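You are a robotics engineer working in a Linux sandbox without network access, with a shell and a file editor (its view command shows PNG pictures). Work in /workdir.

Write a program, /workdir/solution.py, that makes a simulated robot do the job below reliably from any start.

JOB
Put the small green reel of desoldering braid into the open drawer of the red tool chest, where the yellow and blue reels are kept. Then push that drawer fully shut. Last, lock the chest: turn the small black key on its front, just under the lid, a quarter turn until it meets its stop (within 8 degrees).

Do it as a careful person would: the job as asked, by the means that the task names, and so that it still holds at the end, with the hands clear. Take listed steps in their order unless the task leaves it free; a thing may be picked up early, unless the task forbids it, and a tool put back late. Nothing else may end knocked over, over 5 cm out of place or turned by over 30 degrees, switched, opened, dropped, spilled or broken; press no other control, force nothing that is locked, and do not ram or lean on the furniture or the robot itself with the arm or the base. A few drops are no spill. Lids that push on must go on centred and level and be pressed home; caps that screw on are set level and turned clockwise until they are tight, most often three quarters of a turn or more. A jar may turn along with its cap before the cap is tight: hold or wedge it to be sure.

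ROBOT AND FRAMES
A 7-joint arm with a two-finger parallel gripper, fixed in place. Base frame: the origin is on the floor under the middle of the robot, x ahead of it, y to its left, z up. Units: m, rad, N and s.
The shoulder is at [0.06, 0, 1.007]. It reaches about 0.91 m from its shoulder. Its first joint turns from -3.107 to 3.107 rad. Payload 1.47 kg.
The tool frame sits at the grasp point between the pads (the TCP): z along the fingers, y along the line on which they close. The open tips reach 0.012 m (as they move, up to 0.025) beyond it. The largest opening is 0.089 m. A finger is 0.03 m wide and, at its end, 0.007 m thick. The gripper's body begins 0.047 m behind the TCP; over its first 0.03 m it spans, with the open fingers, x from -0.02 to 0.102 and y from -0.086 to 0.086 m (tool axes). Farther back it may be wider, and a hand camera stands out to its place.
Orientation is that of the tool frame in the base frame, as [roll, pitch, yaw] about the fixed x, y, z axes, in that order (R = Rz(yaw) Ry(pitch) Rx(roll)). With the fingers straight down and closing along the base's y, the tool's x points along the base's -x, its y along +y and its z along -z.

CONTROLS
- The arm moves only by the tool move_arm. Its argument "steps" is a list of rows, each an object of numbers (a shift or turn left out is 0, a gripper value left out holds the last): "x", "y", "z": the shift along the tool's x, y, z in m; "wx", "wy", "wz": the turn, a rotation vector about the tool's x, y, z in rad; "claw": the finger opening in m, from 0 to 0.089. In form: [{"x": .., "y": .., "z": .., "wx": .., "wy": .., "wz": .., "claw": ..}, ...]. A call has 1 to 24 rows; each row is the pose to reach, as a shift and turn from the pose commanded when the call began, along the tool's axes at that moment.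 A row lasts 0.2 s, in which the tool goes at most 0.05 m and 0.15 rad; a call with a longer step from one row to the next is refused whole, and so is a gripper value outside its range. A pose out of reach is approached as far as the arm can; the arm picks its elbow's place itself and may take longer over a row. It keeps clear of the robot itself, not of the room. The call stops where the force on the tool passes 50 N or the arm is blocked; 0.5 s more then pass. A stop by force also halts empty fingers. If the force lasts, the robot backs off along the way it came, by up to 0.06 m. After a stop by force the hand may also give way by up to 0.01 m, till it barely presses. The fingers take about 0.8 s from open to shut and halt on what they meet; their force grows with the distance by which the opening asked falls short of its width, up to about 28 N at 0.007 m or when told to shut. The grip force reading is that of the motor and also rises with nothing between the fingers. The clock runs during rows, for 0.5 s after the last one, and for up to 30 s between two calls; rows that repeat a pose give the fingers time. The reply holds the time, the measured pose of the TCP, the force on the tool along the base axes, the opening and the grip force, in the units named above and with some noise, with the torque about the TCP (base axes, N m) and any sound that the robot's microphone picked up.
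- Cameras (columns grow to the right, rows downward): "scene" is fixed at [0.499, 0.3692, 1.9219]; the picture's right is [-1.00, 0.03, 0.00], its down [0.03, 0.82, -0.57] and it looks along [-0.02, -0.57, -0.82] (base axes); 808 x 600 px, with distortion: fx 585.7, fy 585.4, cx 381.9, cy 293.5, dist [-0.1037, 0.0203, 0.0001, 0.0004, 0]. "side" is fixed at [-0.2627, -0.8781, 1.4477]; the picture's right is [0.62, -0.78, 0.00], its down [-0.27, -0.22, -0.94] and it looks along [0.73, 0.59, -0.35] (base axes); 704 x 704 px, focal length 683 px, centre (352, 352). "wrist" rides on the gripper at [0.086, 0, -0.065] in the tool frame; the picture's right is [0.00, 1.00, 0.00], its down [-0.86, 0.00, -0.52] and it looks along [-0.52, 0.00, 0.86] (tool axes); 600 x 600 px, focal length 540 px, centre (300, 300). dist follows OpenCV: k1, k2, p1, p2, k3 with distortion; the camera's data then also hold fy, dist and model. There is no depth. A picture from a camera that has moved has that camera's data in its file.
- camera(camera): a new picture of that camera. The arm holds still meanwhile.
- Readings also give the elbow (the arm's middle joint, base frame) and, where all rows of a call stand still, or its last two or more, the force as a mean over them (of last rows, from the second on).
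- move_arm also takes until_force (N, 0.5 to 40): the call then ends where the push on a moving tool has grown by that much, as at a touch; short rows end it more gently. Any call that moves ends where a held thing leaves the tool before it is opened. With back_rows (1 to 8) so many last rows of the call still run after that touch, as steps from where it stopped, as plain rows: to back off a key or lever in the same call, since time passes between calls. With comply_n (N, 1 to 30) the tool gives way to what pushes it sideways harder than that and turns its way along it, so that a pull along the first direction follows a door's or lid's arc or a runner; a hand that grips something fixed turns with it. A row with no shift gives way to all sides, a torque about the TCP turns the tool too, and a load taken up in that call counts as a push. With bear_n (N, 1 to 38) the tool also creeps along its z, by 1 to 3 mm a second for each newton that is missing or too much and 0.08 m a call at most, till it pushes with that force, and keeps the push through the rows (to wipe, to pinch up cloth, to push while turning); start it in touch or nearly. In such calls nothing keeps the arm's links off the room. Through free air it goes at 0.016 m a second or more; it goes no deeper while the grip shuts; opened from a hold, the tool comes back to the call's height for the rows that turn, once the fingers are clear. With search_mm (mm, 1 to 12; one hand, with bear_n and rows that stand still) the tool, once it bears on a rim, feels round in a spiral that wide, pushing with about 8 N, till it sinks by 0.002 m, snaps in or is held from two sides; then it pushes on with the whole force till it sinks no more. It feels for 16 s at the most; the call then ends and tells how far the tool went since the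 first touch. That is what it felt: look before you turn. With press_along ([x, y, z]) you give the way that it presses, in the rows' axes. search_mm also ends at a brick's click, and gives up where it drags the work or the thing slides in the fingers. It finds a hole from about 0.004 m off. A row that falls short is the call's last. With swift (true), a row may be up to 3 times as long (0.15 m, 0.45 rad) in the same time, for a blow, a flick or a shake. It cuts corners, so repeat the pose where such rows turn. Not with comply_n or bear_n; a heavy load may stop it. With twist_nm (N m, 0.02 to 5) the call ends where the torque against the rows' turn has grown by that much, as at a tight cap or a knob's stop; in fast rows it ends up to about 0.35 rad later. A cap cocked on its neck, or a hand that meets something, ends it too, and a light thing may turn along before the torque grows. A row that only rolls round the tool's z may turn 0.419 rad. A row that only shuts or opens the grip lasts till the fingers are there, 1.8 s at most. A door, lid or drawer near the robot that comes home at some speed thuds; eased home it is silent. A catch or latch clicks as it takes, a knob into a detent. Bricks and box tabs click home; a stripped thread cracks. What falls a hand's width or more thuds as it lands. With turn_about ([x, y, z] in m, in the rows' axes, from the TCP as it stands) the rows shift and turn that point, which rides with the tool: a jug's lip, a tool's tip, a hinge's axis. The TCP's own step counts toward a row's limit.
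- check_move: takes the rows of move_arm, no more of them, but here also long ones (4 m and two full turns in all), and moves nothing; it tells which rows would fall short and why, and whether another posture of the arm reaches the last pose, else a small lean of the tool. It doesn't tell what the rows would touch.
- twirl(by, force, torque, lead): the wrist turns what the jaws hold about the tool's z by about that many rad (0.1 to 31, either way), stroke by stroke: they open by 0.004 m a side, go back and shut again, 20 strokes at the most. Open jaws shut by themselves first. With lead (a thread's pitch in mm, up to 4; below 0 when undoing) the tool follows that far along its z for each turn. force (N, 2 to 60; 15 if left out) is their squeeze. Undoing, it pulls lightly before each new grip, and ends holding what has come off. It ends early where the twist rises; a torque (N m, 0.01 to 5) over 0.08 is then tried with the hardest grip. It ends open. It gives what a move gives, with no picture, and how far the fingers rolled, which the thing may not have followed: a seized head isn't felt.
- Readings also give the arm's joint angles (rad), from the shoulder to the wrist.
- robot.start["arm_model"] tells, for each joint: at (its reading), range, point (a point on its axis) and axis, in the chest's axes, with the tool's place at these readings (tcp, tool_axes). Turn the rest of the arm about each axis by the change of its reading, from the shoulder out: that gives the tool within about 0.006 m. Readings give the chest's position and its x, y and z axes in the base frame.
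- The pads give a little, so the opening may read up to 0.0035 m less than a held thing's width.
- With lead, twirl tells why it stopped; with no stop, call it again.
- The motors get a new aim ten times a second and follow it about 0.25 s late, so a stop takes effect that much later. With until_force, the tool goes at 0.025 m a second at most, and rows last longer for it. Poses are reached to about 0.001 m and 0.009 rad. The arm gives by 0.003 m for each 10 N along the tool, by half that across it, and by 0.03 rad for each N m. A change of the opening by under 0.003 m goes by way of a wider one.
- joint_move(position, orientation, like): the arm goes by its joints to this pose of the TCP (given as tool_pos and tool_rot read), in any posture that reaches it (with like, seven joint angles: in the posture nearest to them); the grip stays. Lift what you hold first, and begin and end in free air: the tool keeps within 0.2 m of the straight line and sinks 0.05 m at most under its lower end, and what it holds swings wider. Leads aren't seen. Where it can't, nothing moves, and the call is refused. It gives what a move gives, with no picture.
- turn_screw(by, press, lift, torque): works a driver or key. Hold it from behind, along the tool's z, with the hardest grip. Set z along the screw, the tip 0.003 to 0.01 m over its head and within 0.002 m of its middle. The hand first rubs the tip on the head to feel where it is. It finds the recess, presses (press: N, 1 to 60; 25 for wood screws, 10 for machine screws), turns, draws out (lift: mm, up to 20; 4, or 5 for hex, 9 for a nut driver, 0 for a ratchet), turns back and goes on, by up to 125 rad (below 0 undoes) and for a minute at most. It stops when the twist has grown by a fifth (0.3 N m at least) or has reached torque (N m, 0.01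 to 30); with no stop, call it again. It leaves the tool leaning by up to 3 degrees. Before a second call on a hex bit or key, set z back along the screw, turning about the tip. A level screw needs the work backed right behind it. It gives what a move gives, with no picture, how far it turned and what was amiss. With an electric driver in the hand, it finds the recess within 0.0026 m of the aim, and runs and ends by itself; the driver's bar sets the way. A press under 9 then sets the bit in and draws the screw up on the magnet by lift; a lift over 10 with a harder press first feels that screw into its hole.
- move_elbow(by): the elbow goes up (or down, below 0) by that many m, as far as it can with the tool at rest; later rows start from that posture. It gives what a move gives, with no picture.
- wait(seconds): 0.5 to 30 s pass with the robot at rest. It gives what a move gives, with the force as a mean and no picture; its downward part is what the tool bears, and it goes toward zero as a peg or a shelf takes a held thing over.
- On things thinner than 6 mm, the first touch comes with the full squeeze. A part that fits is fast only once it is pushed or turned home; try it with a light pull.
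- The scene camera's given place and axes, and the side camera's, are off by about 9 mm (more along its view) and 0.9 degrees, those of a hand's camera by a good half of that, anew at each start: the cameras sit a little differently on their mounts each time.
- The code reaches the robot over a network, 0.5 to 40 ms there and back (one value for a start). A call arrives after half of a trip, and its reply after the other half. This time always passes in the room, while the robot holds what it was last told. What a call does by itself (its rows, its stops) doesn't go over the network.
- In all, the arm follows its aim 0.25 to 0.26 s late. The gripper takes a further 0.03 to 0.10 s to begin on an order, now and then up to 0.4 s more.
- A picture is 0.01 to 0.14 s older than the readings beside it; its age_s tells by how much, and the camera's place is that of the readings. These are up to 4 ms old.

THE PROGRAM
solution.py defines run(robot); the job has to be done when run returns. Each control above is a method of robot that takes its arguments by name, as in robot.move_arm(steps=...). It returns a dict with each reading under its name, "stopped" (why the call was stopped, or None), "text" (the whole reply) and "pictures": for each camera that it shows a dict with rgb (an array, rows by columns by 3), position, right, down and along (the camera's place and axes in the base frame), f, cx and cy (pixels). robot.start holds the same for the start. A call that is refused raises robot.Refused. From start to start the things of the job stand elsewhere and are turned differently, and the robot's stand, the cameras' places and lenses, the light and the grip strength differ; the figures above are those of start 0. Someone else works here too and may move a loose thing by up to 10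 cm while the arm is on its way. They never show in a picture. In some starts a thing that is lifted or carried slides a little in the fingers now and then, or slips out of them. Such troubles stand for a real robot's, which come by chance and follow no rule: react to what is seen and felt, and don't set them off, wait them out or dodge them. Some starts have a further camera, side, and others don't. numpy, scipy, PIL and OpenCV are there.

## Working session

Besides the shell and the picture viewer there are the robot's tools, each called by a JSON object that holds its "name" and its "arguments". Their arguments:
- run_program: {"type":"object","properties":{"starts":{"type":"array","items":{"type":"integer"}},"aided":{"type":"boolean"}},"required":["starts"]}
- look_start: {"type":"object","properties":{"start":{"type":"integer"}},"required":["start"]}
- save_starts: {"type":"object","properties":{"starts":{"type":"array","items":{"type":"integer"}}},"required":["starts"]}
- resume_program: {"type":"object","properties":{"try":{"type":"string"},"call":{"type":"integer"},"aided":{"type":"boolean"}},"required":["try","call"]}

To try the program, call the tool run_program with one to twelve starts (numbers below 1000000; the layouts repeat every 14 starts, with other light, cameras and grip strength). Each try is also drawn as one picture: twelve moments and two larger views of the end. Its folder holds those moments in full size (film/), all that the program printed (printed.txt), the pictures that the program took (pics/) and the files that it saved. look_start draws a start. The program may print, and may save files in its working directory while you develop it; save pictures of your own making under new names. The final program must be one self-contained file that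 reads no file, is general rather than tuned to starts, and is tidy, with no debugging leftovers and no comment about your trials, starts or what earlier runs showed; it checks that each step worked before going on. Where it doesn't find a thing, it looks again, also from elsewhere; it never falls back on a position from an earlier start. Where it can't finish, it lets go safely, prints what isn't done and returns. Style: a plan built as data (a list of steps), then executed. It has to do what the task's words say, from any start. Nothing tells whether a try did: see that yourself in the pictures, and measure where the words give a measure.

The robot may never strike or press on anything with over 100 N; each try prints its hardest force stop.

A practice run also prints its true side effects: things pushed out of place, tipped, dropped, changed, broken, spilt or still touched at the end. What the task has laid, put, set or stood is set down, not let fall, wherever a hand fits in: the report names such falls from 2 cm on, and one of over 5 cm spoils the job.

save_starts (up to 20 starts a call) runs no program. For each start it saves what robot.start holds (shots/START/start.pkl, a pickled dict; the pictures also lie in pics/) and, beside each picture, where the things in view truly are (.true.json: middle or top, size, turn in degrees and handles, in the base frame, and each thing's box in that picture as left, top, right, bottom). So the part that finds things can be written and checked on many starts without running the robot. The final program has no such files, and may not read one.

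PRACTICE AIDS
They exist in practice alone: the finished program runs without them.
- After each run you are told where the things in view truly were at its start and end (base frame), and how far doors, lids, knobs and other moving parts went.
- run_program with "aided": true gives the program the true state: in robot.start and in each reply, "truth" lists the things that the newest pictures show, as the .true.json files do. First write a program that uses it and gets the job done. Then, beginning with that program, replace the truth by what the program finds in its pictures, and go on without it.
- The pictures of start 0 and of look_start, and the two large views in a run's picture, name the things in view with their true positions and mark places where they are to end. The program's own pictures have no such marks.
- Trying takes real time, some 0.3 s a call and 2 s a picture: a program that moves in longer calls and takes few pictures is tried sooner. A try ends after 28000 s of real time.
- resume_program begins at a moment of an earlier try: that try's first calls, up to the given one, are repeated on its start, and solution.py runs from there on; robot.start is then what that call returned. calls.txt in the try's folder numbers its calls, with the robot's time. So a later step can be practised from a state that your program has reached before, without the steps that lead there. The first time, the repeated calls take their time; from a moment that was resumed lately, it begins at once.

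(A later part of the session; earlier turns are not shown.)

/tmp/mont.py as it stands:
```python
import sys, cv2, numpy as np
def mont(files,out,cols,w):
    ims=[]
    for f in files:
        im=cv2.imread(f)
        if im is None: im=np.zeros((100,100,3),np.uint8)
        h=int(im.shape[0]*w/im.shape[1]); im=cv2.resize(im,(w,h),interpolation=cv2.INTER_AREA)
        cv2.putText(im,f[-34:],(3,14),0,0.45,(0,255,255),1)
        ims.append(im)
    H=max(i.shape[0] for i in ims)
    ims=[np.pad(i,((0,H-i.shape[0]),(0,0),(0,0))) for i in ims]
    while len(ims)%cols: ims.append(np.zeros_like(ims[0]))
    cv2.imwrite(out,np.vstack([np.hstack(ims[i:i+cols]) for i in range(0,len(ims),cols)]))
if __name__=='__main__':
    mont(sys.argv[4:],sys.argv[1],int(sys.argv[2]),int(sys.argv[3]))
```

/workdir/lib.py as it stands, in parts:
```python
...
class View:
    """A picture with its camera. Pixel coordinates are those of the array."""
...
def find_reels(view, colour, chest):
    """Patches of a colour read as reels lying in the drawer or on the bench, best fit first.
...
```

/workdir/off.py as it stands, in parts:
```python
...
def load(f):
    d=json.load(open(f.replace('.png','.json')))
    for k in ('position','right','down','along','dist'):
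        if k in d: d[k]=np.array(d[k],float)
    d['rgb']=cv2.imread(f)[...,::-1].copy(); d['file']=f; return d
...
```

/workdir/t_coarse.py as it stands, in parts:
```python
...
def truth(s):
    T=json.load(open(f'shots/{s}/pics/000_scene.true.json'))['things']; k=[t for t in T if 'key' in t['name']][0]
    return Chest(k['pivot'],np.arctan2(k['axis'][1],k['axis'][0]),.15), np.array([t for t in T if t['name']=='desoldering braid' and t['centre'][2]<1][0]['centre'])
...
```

{"name": "run_program", "arguments": {"starts": [0,5,12], "aided": false}}

```text
start 0: the program ran to its end; ended at 110 s after 78 calls; force stops 0; side effects: none; picture: runs/007_start0/film.png
truly, at the start (base frame, m): desoldering braid middle [0.393, -0.708, 0.905], turned -6.0 degrees; inside of the tool chest braid drawer top [0.651, 0.047, 1.114], turned -90.0 degrees; tool chest braid drawer middle [0.622, 0.047, 1.122], slid to 0.15 (shut 0.0, open 0.212); tool chest lock key middle [0.643, -0.003, 1.231], turned to 0.0 degrees (shut 0.0, open 90.0); desoldering braid middle [0.6, 0.13, 1.119], turned -96.0 degrees; desoldering braid middle [0.604, 0.047, 1.119], turned -80.0 degrees
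truly, at the end (base frame, m): desoldering braid middle [0.726, -0.027, 1.119], turned 29.0 degrees; tool chest braid drawer middle [0.772, 0.047, 1.122], slid to -0.0 (shut 0.0, open 0.212); tool chest lock key middle [0.643, -0.003, 1.231], turned to 90.0 degrees (shut 0.0, open 90.0); tool chest tweezers drawer middle [0.772, 0.047, 1.171], slid to 0.0 (shut 0.0, open 0.212); desoldering braid middle [0.754, 0.047, 1.119], turned -80.0 degrees; tool chest lid middle [0.804, -0.093, 1.29], turned to -0.0 degrees (shut 0.0, open 95.0); tweezers middle [0.796, 0.044, 1.168], turned -86.0 degrees; desoldering braid middle [0.75, 0.13, 1.119], turned -96.0 degrees; tool chest drivers drawer middle [0.769, -0.093, 1.067], slid to 0.0 (shut 0.0, open 0.212); flux pen middle [0.769, -0.234, 1.171], turned -88.0 degrees; tool chest flux drawer middle [0.772, -0.234, 1.171], slid to 0.0 (shut 0.0, open 0.212); desoldering braid middle [0.849, 0.051, 1.119], turned -84.0 degrees; tool chest stubs drawer middle [0.772, -0.234, 1.122], slid to 0.0 (shut 0.0, open 0.212); tool chest boards drawer middle [0.769, -0.093, 1.006], slid to 0.0 (shut 0.0, open 0.212); desoldering braid middle [0.849, 0.135, 1.119], turned -91.0 degrees; flux pen middle [0.484, 0.179, 0.908], turned -10.0 degrees
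truly, parts that move: tool chest braid drawer slides from 0 (shut) to 212 (open) mm: 150 at the start, -0 to 150 on the way, -0 at the end; tool chest lock key turns from 0 (shut) to 90 (open) degrees: 0 at the start, 0 to 90 on the way, 90 at the end; tool chest lid turns from 0 (shut) to 95 (open) degrees: -0 at the start, -0 to -0 on the way, -0 at the end; tool chest tweezers drawer slides from 0 (shut) to 212 (open) mm: 0 at the start, 0 to 0 on the way, 0 at the end; tool chest flux drawer slides from 0 (shut) to 212 (open) mm: 0 at the start, 0 to 0 on the way, 0 at the end; tool chest drivers drawer slides from 0 (shut) to 212 (open) mm: 0 at the start, 0 to 0 on the way, 0 at the end; tool chest stubs drawer slides from 0 (shut) to 212 (open) mm: 0 at the start, 0 to 0 on the way, 0 at the end; tool chest boards drawer slides from 0 (shut) to 212 (open) mm: 0 at the start, 0 to 0 on the way, 0 at the end
lock at [ 0.6585 -0.0017  1.2316], chest turned 0.1 degrees, drawer open 0.1489 m
green reel at [ 0.3936 -0.7057  0.9061]
reel lies at [ 0.5756 -0.0259  1.1201]
drawer stops -0.0016 m from shut
lock at [ 0.66   -0.0023  1.2305], key at 0 degrees
key turned to 90.0 degrees stopped in row 11: the torque grew by the amount asked; the commanded pose is now the measured one [-1.0, 0.0, 1.0] [-0.13, -0.04, -0.15]
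key seen at 92 degrees
Done: the reel is in the drawer, the drawer is shut and the chest is locked.

start 5: the program ran to its end; ended at 103 s after 73 calls; force stops 0; side effects: none; picture: runs/007_start5/film.png
truly, at the start (base frame, m): desoldering braid middle [0.089, -0.809, 0.905], turned -156.0 degrees; inside of the tool chest braid drawer top [0.564, -0.497, 1.114], turned -135.0 degrees; tool chest braid drawer middle [0.544, -0.477, 1.122], slid to 0.15 (shut 0.0, open 0.212); tool chest lock key middle [0.523, -0.527, 1.231], turned to 0.0 degrees (shut 0.0, open 90.0)
truly, at the end (base frame, m): desoldering braid middle [0.565, -0.602, 1.119], turned -128.0 degrees; tool chest braid drawer middle [0.65, -0.583, 1.122], slid to -0.0 (shut 0.0, open 0.212); tool chest lock key middle [0.523, -0.527, 1.231], turned to 90.0 degrees (shut 0.0, open 90.0); tool chest tweezers drawer middle [0.65, -0.583, 1.171], slid to 0.0 (shut 0.0, open 0.212); desoldering braid middle [0.637, -0.57, 1.119], turned -125.0 degrees; tool chest lid middle [0.574, -0.705, 1.29], turned to -0.0 degrees (shut 0.0, open 95.0); desoldering braid middle [0.693, -0.51, 1.119], turned -141.0 degrees; tool chest drivers drawer middle [0.549, -0.68, 1.067], slid to 0.0 (shut 0.0, open 0.212); tool chest flux drawer middle [0.452, -0.782, 1.171], slid to 0.0 (shut 0.0, open 0.212); desoldering braid middle [0.707, -0.635, 1.119], turned -129.0 degrees; tool chest stubs drawer middle [0.452, -0.782, 1.122], slid to 0.0 (shut 0.0, open 0.212); tool chest boards drawer middle [0.549, -0.68, 1.006], slid to 0.0 (shut 0.0, open 0.212); flux pen middle [0.54, -0.286, 0.908], turned -55.0 degrees; brass standoff middle [0.629, -0.36, 0.913], turned -135.0 degrees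; tool chest spools drawer middle [0.548, -0.68, 0.941], slid to 0.0 (shut 0.0, open 0.212)
truly, parts that move: tool chest braid drawer slides from 0 (shut) to 212 (open) mm: 150 at the start, -0 to 150 on the way, -0 at the end; tool chest lock key turns from 0 (shut) to 90 (open) degrees: 0 at the start, 0 to 90 on the way, 90 at the end; tool chest lid turns from 0 (shut) to 95 (open) degrees: -0 at the start, -0 to -0 on the way, -0 at the end; tool chest tweezers drawer slides from 0 (shut) to 212 (open) mm: 0 at the start, 0 to 0 on the way, 0 at the end; tool chest drivers drawer slides from 0 (shut) to 212 (open) mm: 0 at the start, 0 to 0 on the way, 0 at the end; tool chest flux drawer slides from 0 (shut) to 212 (open) mm: 0 at the start, 0 to 0 on the way, 0 at the end; tool chest stubs drawer slides from 0 (shut) to 212 (open) mm: 0 at the start, 0 to 0 on the way, 0 at the end; tool chest boards drawer slides from 0 (shut) to 212 (open) mm: 0 at the start, 0 to 0 on the way, 0 at the end
lock at [ 0.5346 -0.5366  1.231 ], chest turned -44.7 degrees, drawer open 0.1486 m
green reel at [ 0.0895 -0.8078  0.9055]
reel lies at [ 0.4591 -0.4945  1.1195]
drawer stops -0.0028 m from shut
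lock at [ 0.5346 -0.5374  1.2304], key at 0 degrees
key turned to 90.0 degrees stopped in row 12: the torque grew by the amount asked; the commanded pose is now the measured one [-1.3, -1.2, 0.7] [-0.07, -0.04, 0.17]
key seen at 90 degrees
Done: the reel is in the drawer, the drawer is shut and the chest is locked.

start 12: the program ran to its end; ended at 128 s after 95 calls; force stops 0; side effects: none; picture: runs/007_start12/film.png
truly, at the start (base frame, m): desoldering braid middle [0.733, -0.245, 0.905], turned -55.0 degrees; inside of the tool chest braid drawer top [0.462, 0.388, 1.114], turned -45.0 degrees; tool chest braid drawer middle [0.441, 0.367, 1.122], slid to 0.15 (shut 0.0, open 0.212); tool chest lock key middle [0.492, 0.347, 1.231], turned to 0.0 degrees (shut 0.0, open 90.0); desoldering braid middle [0.429, 0.355, 1.119], turned -35.0 degrees; desoldering braid middle [0.368, 0.41, 1.119], turned -51.0 degrees
truly, at the end (base frame, m): desoldering braid middle [0.557, 0.39, 1.119], turned -13.0 degrees; inside of the tool chest braid drawer top [0.568, 0.494, 1.114], turned -45.0 degrees; tool chest braid drawer middle [0.547, 0.474, 1.122], slid to -0.0 (shut 0.0, open 0.212); tool chest lock key middle [0.492, 0.347, 1.231], turned to 90.0 degrees (shut 0.0, open 90.0); tool chest tweezers drawer middle [0.547, 0.474, 1.171], slid to 0.0 (shut 0.0, open 0.212); desoldering braid middle [0.535, 0.461, 1.119], turned -35.0 degrees; tool chest lid middle [0.669, 0.397, 1.29], turned to -0.0 degrees (shut 0.0, open 95.0); tweezers middle [0.567, 0.488, 1.168], turned -41.0 degrees; precision screwdriver middle [0.617, 0.346, 1.065], turned -44.0 degrees; desoldering braid middle [0.474, 0.516, 1.119], turned -51.0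 degrees; tool chest drivers drawer middle [0.645, 0.372, 1.067], slid to 0.0 (shut 0.0, open 0.212); flux pen middle [0.744, 0.273, 1.171], turned -43.0 degrees; tool chest flux drawer middle [0.746, 0.275, 1.171], slid to 0.0 (shut 0.0, open 0.212); precision screwdriver middle [0.669, 0.393, 1.065], turned -46.0 degrees; cable stub middle [0.722, 0.337, 1.117], turned -43.0 degrees; desoldering braid middle [0.6, 0.53, 1.119], turned -39.0 degrees
truly, parts that move: tool chest braid drawer slides from 0 (shut) to 212 (open) mm: 150 at the start, -0 to 150 on the way, -0 at the end; tool chest lock key turns from 0 (shut) to 90 (open) degrees: 0 at the start, 0 to 90 on the way, 90 at the end; tool chest tweezers drawer slides from 0 (shut) to 212 (open) mm: 0 at the start, 0 to 0 on the way, 0 at the end; tool chest lid turns from 0 (shut) to 95 (open) degrees: -0 at the start, -0 to -0 on the way, -0 at the end; tool chest drivers drawer slides from 0 (shut) to 212 (open) mm: 0 at the start, 0 to 0 on the way, 0 at the end; tool chest flux drawer slides from 0 (shut) to 212 (open) mm: 0 at the start, 0 to 0 on the way, 0 at the end; tool chest stubs drawer slides from 0 (shut) to 212 (open) mm: 0 at the start, 0 to 0 on the way, 0 at the end; tool chest boards drawer slides from 0 (shut) to 212 (open) mm: 0 at the start, 0 to 0 on the way, 0 at the end
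lock at [0.5025 0.3577 1.232 ], chest turned 45.3 degrees, drawer open 0.1487 m
green reel at [ 0.7335 -0.2437  0.9065]
carry the reel to the drawer: the reel slipped out of the fingers
green reel at [0.5084 0.1889 0.9065]
reel lies at [0.4507 0.2841 1.1205]
drawer stops -0.0020 m from shut
lock at [0.5039 0.3581 1.2307], key at 0 degrees
key turned to 90.1 degrees stopped in row 12: the torque grew by the amount asked; the commanded pose is now the measured one [-1.7, 0.7, 0.4] [-0.08, -0.07, 0.04]
key seen at 92 degrees
Done: the reel is in the drawer, the drawer is shut and the chest is locked.
```

View /workdir/runs/007_start12/film.png

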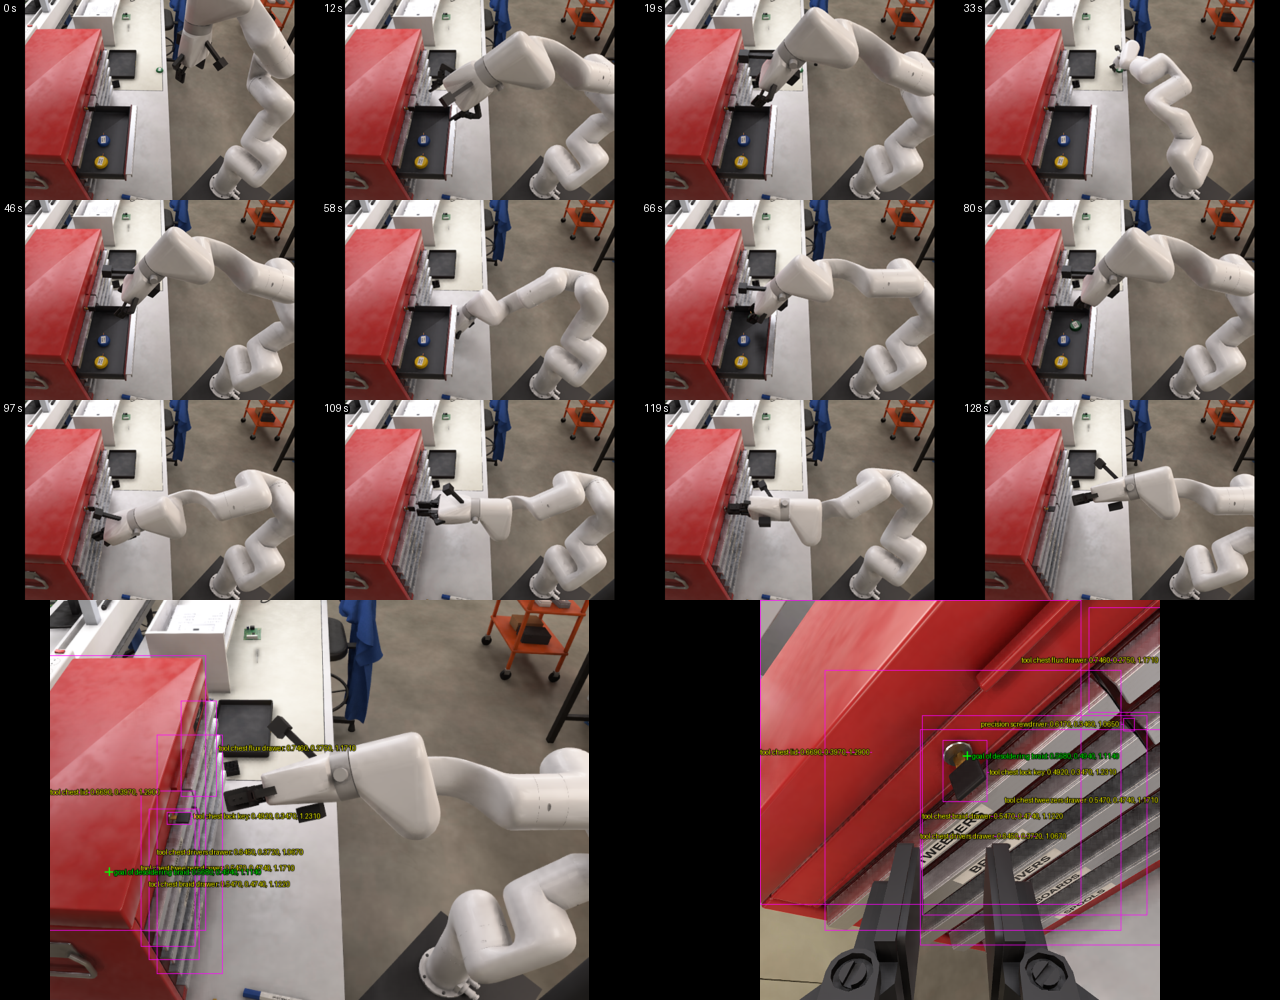

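```bash
cd /workdir && ls runs/007_start12 runs/007_start12/pics | head -80; cut -c1-220 runs/007_start12/calls.txt | head -100
```

```text
runs/007_start12:
calls.txt
film
film.png
pics
printed.txt
solution.py

runs/007_start12/pics:
000_scene.json
000_scene.png
000_side.json
000_side.png
000_wrist.json
000_wrist.png
005_wrist.json
005_wrist.png
008_wrist.json
008_wrist.png
012_wrist.json
012_wrist.png
015_wrist.json
015_wrist.png
019_wrist.json
019_wrist.png
024_wrist.json
024_wrist.png
029_wrist.json
029_wrist.png
031_wrist.json
031_wrist.png
043_wrist.json
043_wrist.png
044_scene.json
044_scene.png
045_side.json
045_side.png
048_wrist.json
048_wrist.png
054_wrist.json
054_wrist.png
056_wrist.json
056_wrist.png
065_wrist.json
065_wrist.png
074_wrist.json
074_wrist.png
091_wrist.json
091_wrist.png
094_wrist.json
094_wrist.png
097_wrist.json
097_wrist.png
110_wrist.json
110_wrist.png
1 5.5 s move_arm
2 5.5 s check_move
3 7.9 s move_arm
4 7.9 s camera
5 8.1 s check_move
6 9.6 s move_arm
7 9.6 s camera
8 9.7 s check_move
9 12.3 s move_arm
10 12.3 s camera
11 12.4 s check_move
12 16.3 s move_arm
13 16.3 s camera
14 16.5 s check_move
15 19.0 s move_arm
16 19.0 s camera
17 19.9 s move_arm
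18 20.0 s check_move
19 24.1 s move_arm
20 24.1 s camera
21 24.2 s check_move
22 25.3 s move_arm
23 25.3 s check_move
24 27.0 s move_arm
25 27.0 s camera
26 28.6 s move_arm
27 28.6 s camera
28 32.7 s move_arm
29 33.8 s move_arm
30 35.5 s move_arm
31 36.8 s move_arm
32 37.1 s check_move
33 42.5 s move_arm
34 44.0 s move_arm
35 44.1 s check_move
36 45.6 s move_arm
37 45.6 s camera
38 45.6 s camera
39 45.7 s camera
40 45.8 s check_move
41 49.1 s move_arm
42 49.1 s camera
43 49.2 s check_move
44 50.3 s move_arm
45 50.3 s check_move
46 52.8 s move_arm
47 52.8 s camera
48 54.2 s move_arm
49 54.2 s camera
50 58.3 s move_arm
51 59.4 s move_arm
52 61.1 s move_arm
53 62.4 s move_arm
54 62.7 s check_move
55 66.5 s move_arm
56 66.5 s camera
57 69.8 s move_arm
58 73.4 s move_arm
59 74.3 s move_arm
60 75.8 s move_arm
61 76.8 s move_arm
62 76.8 s check_move
63 78.3 s move_arm
64 78.3 s camera
65 79.7 s move_arm
66 79.7 s check_move
67 81.4 s move_arm
68 82.9 s move_arm
69 88.2 s move_arm
70 89.8 s move_arm
71 92.1 s move_arm
72 96.9 s move_arm
73 98.0 s move_arm
74 99.1 s move_arm
75 99.1 s check_move
76 102.7 s move_arm
77 102.7 s camera
78 102.7 s check_move
79 105.1 s move_arm
80 105.1 s camera
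81 105.1 s check_move
82 107.4 s move_arm
83 107.5 s camera
84 108.7 s move_arm
85 111.8 s move_arm
86 112.9 s move_arm
87 114.1 s move_arm
88 119.4 s move_arm
89 120.7 s move_arm
90 123.4 s move_arm
91 124.5 s move_arm
92 126.1 s move_arm
93 126.1 s camera
94 126.2 s check_move
95 128.5 s move_arm
```

```bash
cd /workdir && cat > src/9_debug.py <<'EOF'


_plain_run = run


class _Logged:
    def __init__(self, robot):
        self._robot, self.start, self.Refused = robot, robot.start, robot.Refused
        self._log = open("log.txt", "w")
        self._n = 0

    def __getattr__(self, name):
        method = getattr(self._robot, name)

        def call(**arguments):
            import inspect
            self._n += 1
            who = [f.function for f in inspect.stack()[1:7] if f.function not in ("run", "_plain_run", "<genexpr>")]
            reply = method(**arguments)
            short = {k: (len(v) if k == "steps" else v) for k, v in arguments.items()}
            if name in ("camera", "check_move"):
                print(self._n, name, short, "<".join(who[:4]), reply.get("would fall short", "") if name == "check_move" else "", file=self._log, flush=True)
            else:
                print(self._n, name, short, "<".join(who[:4]), {k: reply.get(k) for k in ("clock", "tool_pos", "wrist_force", "grip_width", "grasp_force", "heard", "stopped", "joint angles") if reply.get(k) is not None}, file=self._log, flush=True)
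            return reply
        return call


def run(robot):
    _plain_run(_Logged(robot))
EOF
cat > build.sh <<'EOF'
#!/bin/bash
cd /workdir; cat src/1_head.py src/2_vision.py src/3_hand.py src/4_job.py > solution.py; cp solution.py lib.py; python3 -c "import lib"
if [ "$1" = debug ]; then cat src/9_debug.py >> solution.py; fi
EOF
./build.sh debug; python3 mont.py v/a.png 4 400 runs/007_start12/pics/{024,029,031,043,048,056,065,074}_wrist.png
```

```text
(no output)
```

View /workdir/v/a.png

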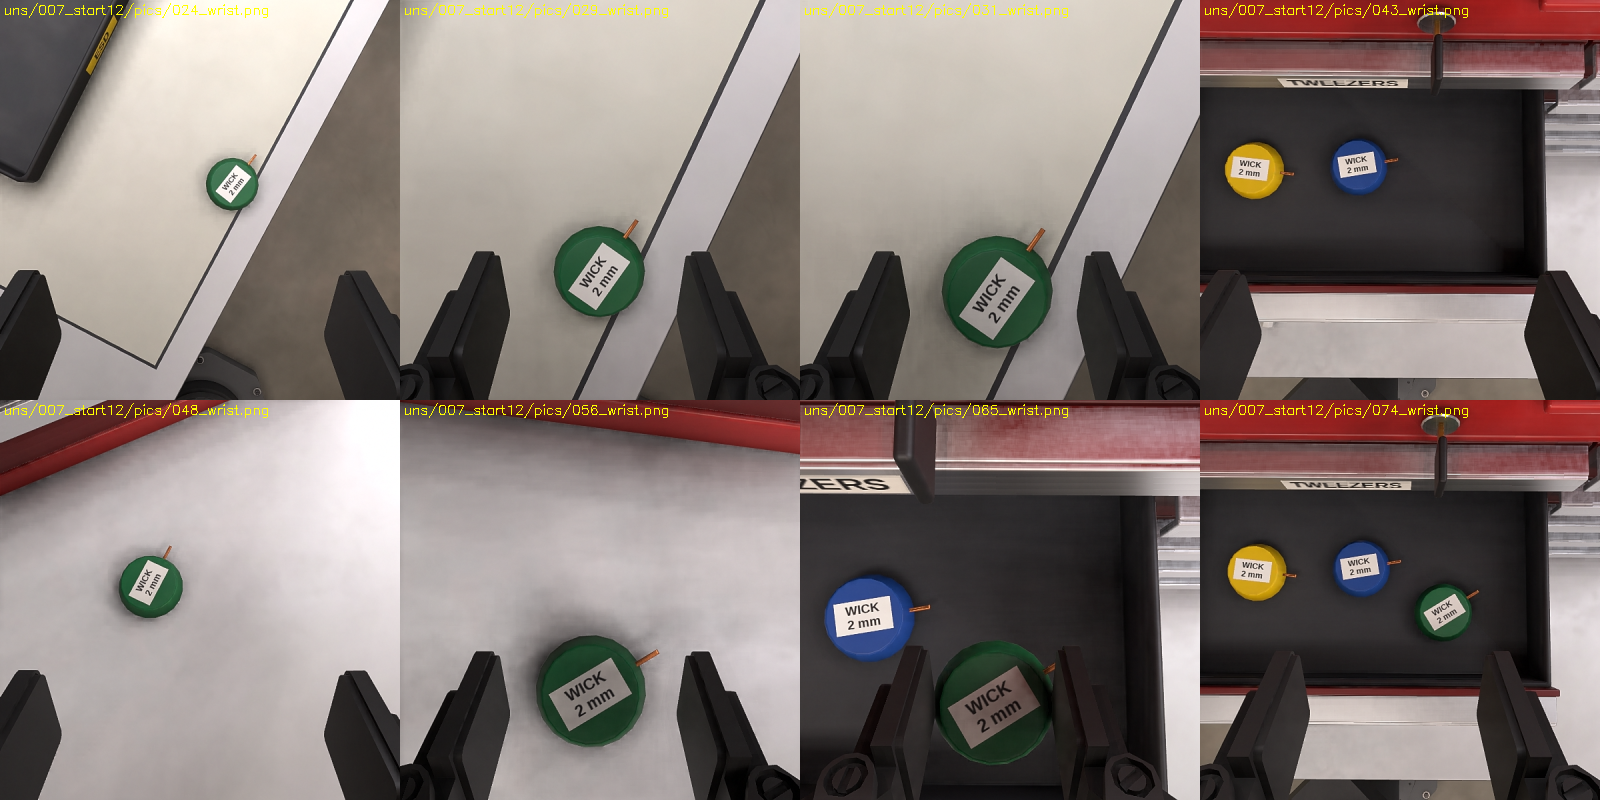

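```bash
cd /workdir && cat off.py t_fine.py | head -80; cat > t_size.py <<'EOF'
import numpy as np, glob
from lib import *
from off import load
from t_coarse import truth
for s,run,pics in ((0,'007',None),(5,'007',None),(12,'007',None)):
    chest,reel=truth(s); chest.opening=0.15
    for f in sorted(glob.glob(f'runs/{run}_start{s}/pics/*_wrist.png')):
        v=View(load(f))
        for col in ('green','yellow','blue'):
            for r in find_reels(v,col,chest):
                if r.misfit<0.3:
                    print(s,f[-13:-10],col,r.centre.round(4),'size %.4f plane %.4f misfit %.3f steep %.2f'%(r.distance,np.linalg.norm(r.centre-v.position),r.misfit,-r.direction[2]))
EOF
python3 t_size.py 2>&1 | tail -80
```

```text
import json, glob, cv2, numpy as np, re
from scipy.spatial.transform import Rotation as Rot
from scipy.optimize import least_squares
np.set_printoptions(precision=4,suppress=True,linewidth=170)
def load(f):
    d=json.load(open(f.replace('.png','.json')))
    for k in ('position','right','down','along','dist'):
        if k in d: d[k]=np.array(d[k],float)
    d['rgb']=cv2.imread(f)[...,::-1].copy(); d['file']=f; return d
def pose(p,e=np.zeros(6)):
    R=np.c_[p['right'],p['down'],p['along']]; U,_,V=np.linalg.svd(R); R=U@V
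    return p['position']+R@e[:3], R@Rot.from_rotvec(e[3:]).as_matrix()
def proj(p,X,e=np.zeros(6)):
    t,R=pose(p,e); c=(np.asarray(X)-t)@R; return c[...,:2]/c[...,2:]*p['f']+[p['cx'],p['cy']]
def ray(p,uv,e=np.zeros(6)):
    t,R=pose(p,e); uv=np.asarray(uv,float); d=np.concatenate([(uv-[p['cx'],p['cy']])/p['f'],np.ones(uv.shape[:-1]+(1,))],-1)@R.T
    return t,d/np.linalg.norm(d,axis=-1,keepdims=True)
def matches(P,mask_fn=None):
    S=cv2.SIFT_create(contrastThreshold=0.015); F=[S.detectAndCompute(cv2.cvtColor(p['rgb'],cv2.COLOR_RGB2GRAY),None) for p in P]; M=[]
    for i in range(len(P)):
        for j in range(i):
            m=[a for a,b in cv2.BFMatcher().knnMatch(F[i][1],F[j][1],k=2) if a.distance<.7*b.distance]
            if m:
                A=np.array([F[i][0][a.queryIdx].pt for a in m]); B=np.array([F[j][0][a.trainIdx].pt for a in m]); k=np.linalg.norm(A-B,axis=1)>3
                M.append((i,j,A[k]-.25+.5,B[k]-.25+.5))
    return M
def selfcal(P):
    M=matches(P)
    def res(e):
        out=[]
        for i,j,A,B in M:
            t1,d1=ray(P[i],A,e); t2,d2=ray(P[j],B,e); n=np.cross(d1,d2); n/=np.linalg.norm(n,axis=1,keepdims=True); out.append(n@(t1-t2))
        return np.r_[np.concatenate(out)/.0002,e[:3]/.005,e[3:]/.01]
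    e=np.zeros(6)
    for s in (20,5,1): r=least_squares(res,e,loss='cauchy',f_scale=s,x_scale=.005); e=r.x
    print('n',len(r.fun),'med mm',np.median(abs(r.fun))*.2,'sd',np.sqrt(np.diag(np.linalg.inv(r.jac.T@r.jac))))
    return e
from t_coarse import *
from off import load
import glob
tc,tr=truth(12); V=[View(load(f)) for f in sorted(glob.glob('runs/003_start12/pics/*wrist.png'))[1:]]
class R: start={'pictures':{}}
j=Job(R); j.chest=c=Chest(tc.point(.04,.07,0),tc.yaw+.08,.2)
ray=find_lock(V[0],c,.11); c.origin=V[0].at_height(ray,c.origin[2]); print(tc.local(c.origin)); j.calibration=Calibration(c.origin); j.read_drawer(V[:1]); print(np.degrees(c.yaw),c.opening)
for v in V[:5]:
    t=time.time(); print(j.read_chest(v,.02),tc.local(c.origin)*1000,j.calibration.mount*1000,len(j.calibration.sightings),j.calibration.solve(),time.time()-t)
    print('   ',[(round(r.misfit,2),tc.local(r.centre)) for col in('yellow','blue') for r in find_reels(v.mounted(j.calibration.mount),col,c)])
j.read_drawer(V[:5]); print(np.degrees(c.yaw),c.opening)
for v in V[5:10]: print([(r.centre*1000,round(r.misfit,3),r.distance,np.linalg.norm(r.centre-v.position)) for r in find_reels(v.mounted(j.calibration.mount),'green',c)])
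j.contents=drawer_contents(V[4].mounted(j.calibration.mount),c)
for j.tilt in (30,38,46):
    t=time.time(); p=j.choose_spot(); print(c.local(p.position+p.axes@reel_in_grip()),c.axes.T@p.axes[:,1],c.clearance([p],OFF_REEL),time.time()-t)
c.opening=0
for v in V[-7:]: print(j.read_chest(v,.012),tc.local(c.origin)*1000,j.calibration.mount*1000,j.calibration.solve(),key_angle(v.mounted(j.calibration.mount),c))
0 000 yellow [0.596 0.132 1.119] size 0.4770 plane 0.4752 misfit 0.018 steep 0.60
0 000 yellow [0.689 0.138 1.119] size 0.5413 plane 0.5527 misfit 0.186 steep 0.52
0 000 blue [0.6   0.05  1.119] size 0.4789 plane 0.4813 misfit 0.028 steep 0.59
0 000 blue [0.692 0.054 1.119] size 0.5454 plane 0.5567 misfit 0.102 steep 0.51
0 006 yellow [0.603 0.13  1.119] size 0.4206 plane 0.4105 misfit 0.043 steep 0.92
0 006 blue [0.607 0.048 1.119] size 0.3971 plane 0.3951 misfit 0.039 steep 0.95
0 010 yellow [0.602 0.131 1.119] size 0.3223 plane 0.3172 misfit 0.038 steep 0.88
0 010 blue [0.606 0.048 1.119] size 0.3021 plane 0.2995 misfit 0.040 steep 0.94
0 013 yellow [0.6   0.134 1.119] size 0.3188 plane 0.3112 misfit 0.056 steep 0.95
0 013 blue [0.605 0.052 1.119] size 0.3308 plane 0.3223 misfit 0.044 steep 0.91
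0 017 yellow [0.602 0.127 1.119] size 0.3880 plane 0.3802 misfit 0.024 steep 0.77
0 017 blue [0.606 0.044 1.119] size 0.3461 plane 0.3411 misfit 0.031 steep 0.86
0 020 yellow [0.603 0.13  1.119] size 0.3552 plane 0.3444 misfit 0.053 steep 0.94
0 020 blue [0.607 0.048 1.119] size 0.3303 plane 0.3273 misfit 0.033 steep 0.99
0 028 green [ 0.395 -0.709  0.905] size 0.3045 plane 0.2959 misfit 0.035 steep 0.99
0 033 green [ 0.397 -0.71   0.905] size 0.1761 plane 0.1705 misfit 0.040 steep 0.98
0 035 green [ 0.397 -0.71   0.905] size 0.1476 plane 0.1432 misfit 0.036 steep 0.96
0 045 blue [0.607 0.044 1.119] size 0.1867 plane 0.1879 misfit 0.249 steep 0.90
0 054 green [ 0.58  -0.026  1.119] size 0.2843 plane 0.2788 misfit 0.045 steep 0.98
0 054 yellow [0.603 0.131 1.119] size 0.3073 plane 0.2994 misfit 0.049 steep 0.92
0 054 blue [0.607 0.048 1.119] size 0.2822 plane 0.2799 misfit 0.034 steep 0.98
5 005 yellow [ 0.584 -0.402  1.119] size 0.4174 plane 0.4093 misfit 0.042 steep 0.92
5 005 blue [ 0.528 -0.463  1.119] size 0.4044 plane 0.3997 misfit 0.041 steep 0.95
5 008 yellow [ 0.582 -0.401  1.119] size 0.3224 plane 0.3152 misfit 0.041 steep 0.88
5 008 blue [ 0.526 -0.462  1.119] size 0.3022 plane 0.2971 misfit 0.046 steep 0.93
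5 011 yellow [ 0.585 -0.402  1.119] size 0.3134 plane 0.3086 misfit 0.048 steep 0.95
5 011 blue [ 0.529 -0.463  1.119] size 0.3254 plane 0.3197 misfit 0.035 steep 0.91
5 015 yellow [ 0.582 -0.401  1.119] size 0.3872 plane 0.3788 misfit 0.029 steep 0.77
5 015 blue [ 0.526 -0.462  1.119] size 0.3452 plane 0.3386 misfit 0.029 steep 0.86
5 018 yellow [ 0.584 -0.403  1.119] size 0.3511 plane 0.3435 misfit 0.045 steep 0.94
5 018 blue [ 0.528 -0.463  1.119] size 0.3296 plane 0.3269 misfit 0.031 steep 0.99
5 023 green [ 0.087 -0.806  0.905] size 0.3050 plane 0.2992 misfit 0.035 steep 1.00
5 028 green [ 0.087 -0.806  0.905] size 0.1759 plane 0.1720 misfit 0.029 steep 0.97
5 030 green [ 0.087 -0.806  0.905] size 0.1488 plane 0.1450 misfit 0.029 steep 0.95
5 039 blue [ 0.527 -0.464  1.119] size 0.1892 plane 0.1897 misfit 0.143 steep 0.90
5 049 green [ 0.456 -0.495  1.119] size 0.2847 plane 0.2797 misfit 0.045 steep 0.98
5 049 yellow [ 0.584 -0.402  1.119] size 0.3064 plane 0.2988 misfit 0.043 steep 0.92
5 049 blue [ 0.528 -0.463  1.119] size 0.2814 plane 0.2798 misfit 0.029 steep 0.98
12 005 yellow [0.369 0.412 1.119] size 0.4149 plane 0.3967 misfit 0.076 steep 0.95
12 005 blue [0.428 0.357 1.119] size 0.4102 plane 0.3916 misfit 0.066 steep 0.96
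12 008 yellow [0.371 0.411 1.119] size 0.3307 plane 0.3151 misfit 0.071 steep 0.88
12 008 blue [0.43  0.357 1.119] size 0.3129 plane 0.2981 misfit 0.077 steep 0.93
12 012 yellow [0.368 0.41  1.119] size 0.3281 plane 0.3114 misfit 0.084 steep 0.95
12 012 blue [0.427 0.356 1.119] size 0.3444 plane 0.3224 misfit 0.074 steep 0.92
12 015 yellow [0.372 0.411 1.119] size 0.3996 plane 0.3831 misfit 0.049 steep 0.77
12 015 blue [0.432 0.356 1.119] size 0.3589 plane 0.3440 misfit 0.057 steep 0.85
12 019 yellow [0.37  0.41  1.119] size 0.3648 plane 0.3448 misfit 0.085 steep 0.94
12 019 blue [0.429 0.356 1.119] size 0.3439 plane 0.3282 misfit 0.067 steep 0.99
12 024 green [ 0.736 -0.241  0.905] size 0.3198 plane 0.3023 misfit 0.066 steep 1.00
12 029 green [ 0.739 -0.244  0.905] size 0.1873 plane 0.1725 misfit 0.097 steep 0.98
12 031 green [ 0.74  -0.244  0.905] size 0.1561 plane 0.1416 misfit 0.108 steep 0.96
12 043 yellow [0.37  0.41  1.119] size 0.3179 plane 0.2989 misfit 0.080 steep 0.92
12 043 blue [0.429 0.355 1.119] size 0.2949 plane 0.2798 misfit 0.074 steep 0.98
12 048 green [0.51  0.191 0.905] size 0.2657 plane 0.2468 misfit 0.094 steep 0.95
12 054 green [0.511 0.194 0.905] size 0.1859 plane 0.1723 misfit 0.114 steep 0.99
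12 056 green [0.512 0.194 0.905] size 0.1571 plane 0.1435 misfit 0.113 steep 0.99
12 065 green [0.448 0.284 1.119] size 0.1416 plane 0.1787 misfit 0.261 steep 0.99
12 065 blue [0.432 0.354 1.119] size 0.2029 plane 0.1881 misfit 0.096 steep 0.94
12 074 green [0.45  0.288 1.119] size 0.2909 plane 0.2761 misfit 0.073 steep 0.99
12 074 yellow [0.371 0.41  1.119] size 0.3179 plane 0.2978 misfit 0.081 steep 0.92
12 074 blue [0.429 0.356 1.119] size 0.2933 plane 0.2789 misfit 0.071 steep 0.98
```

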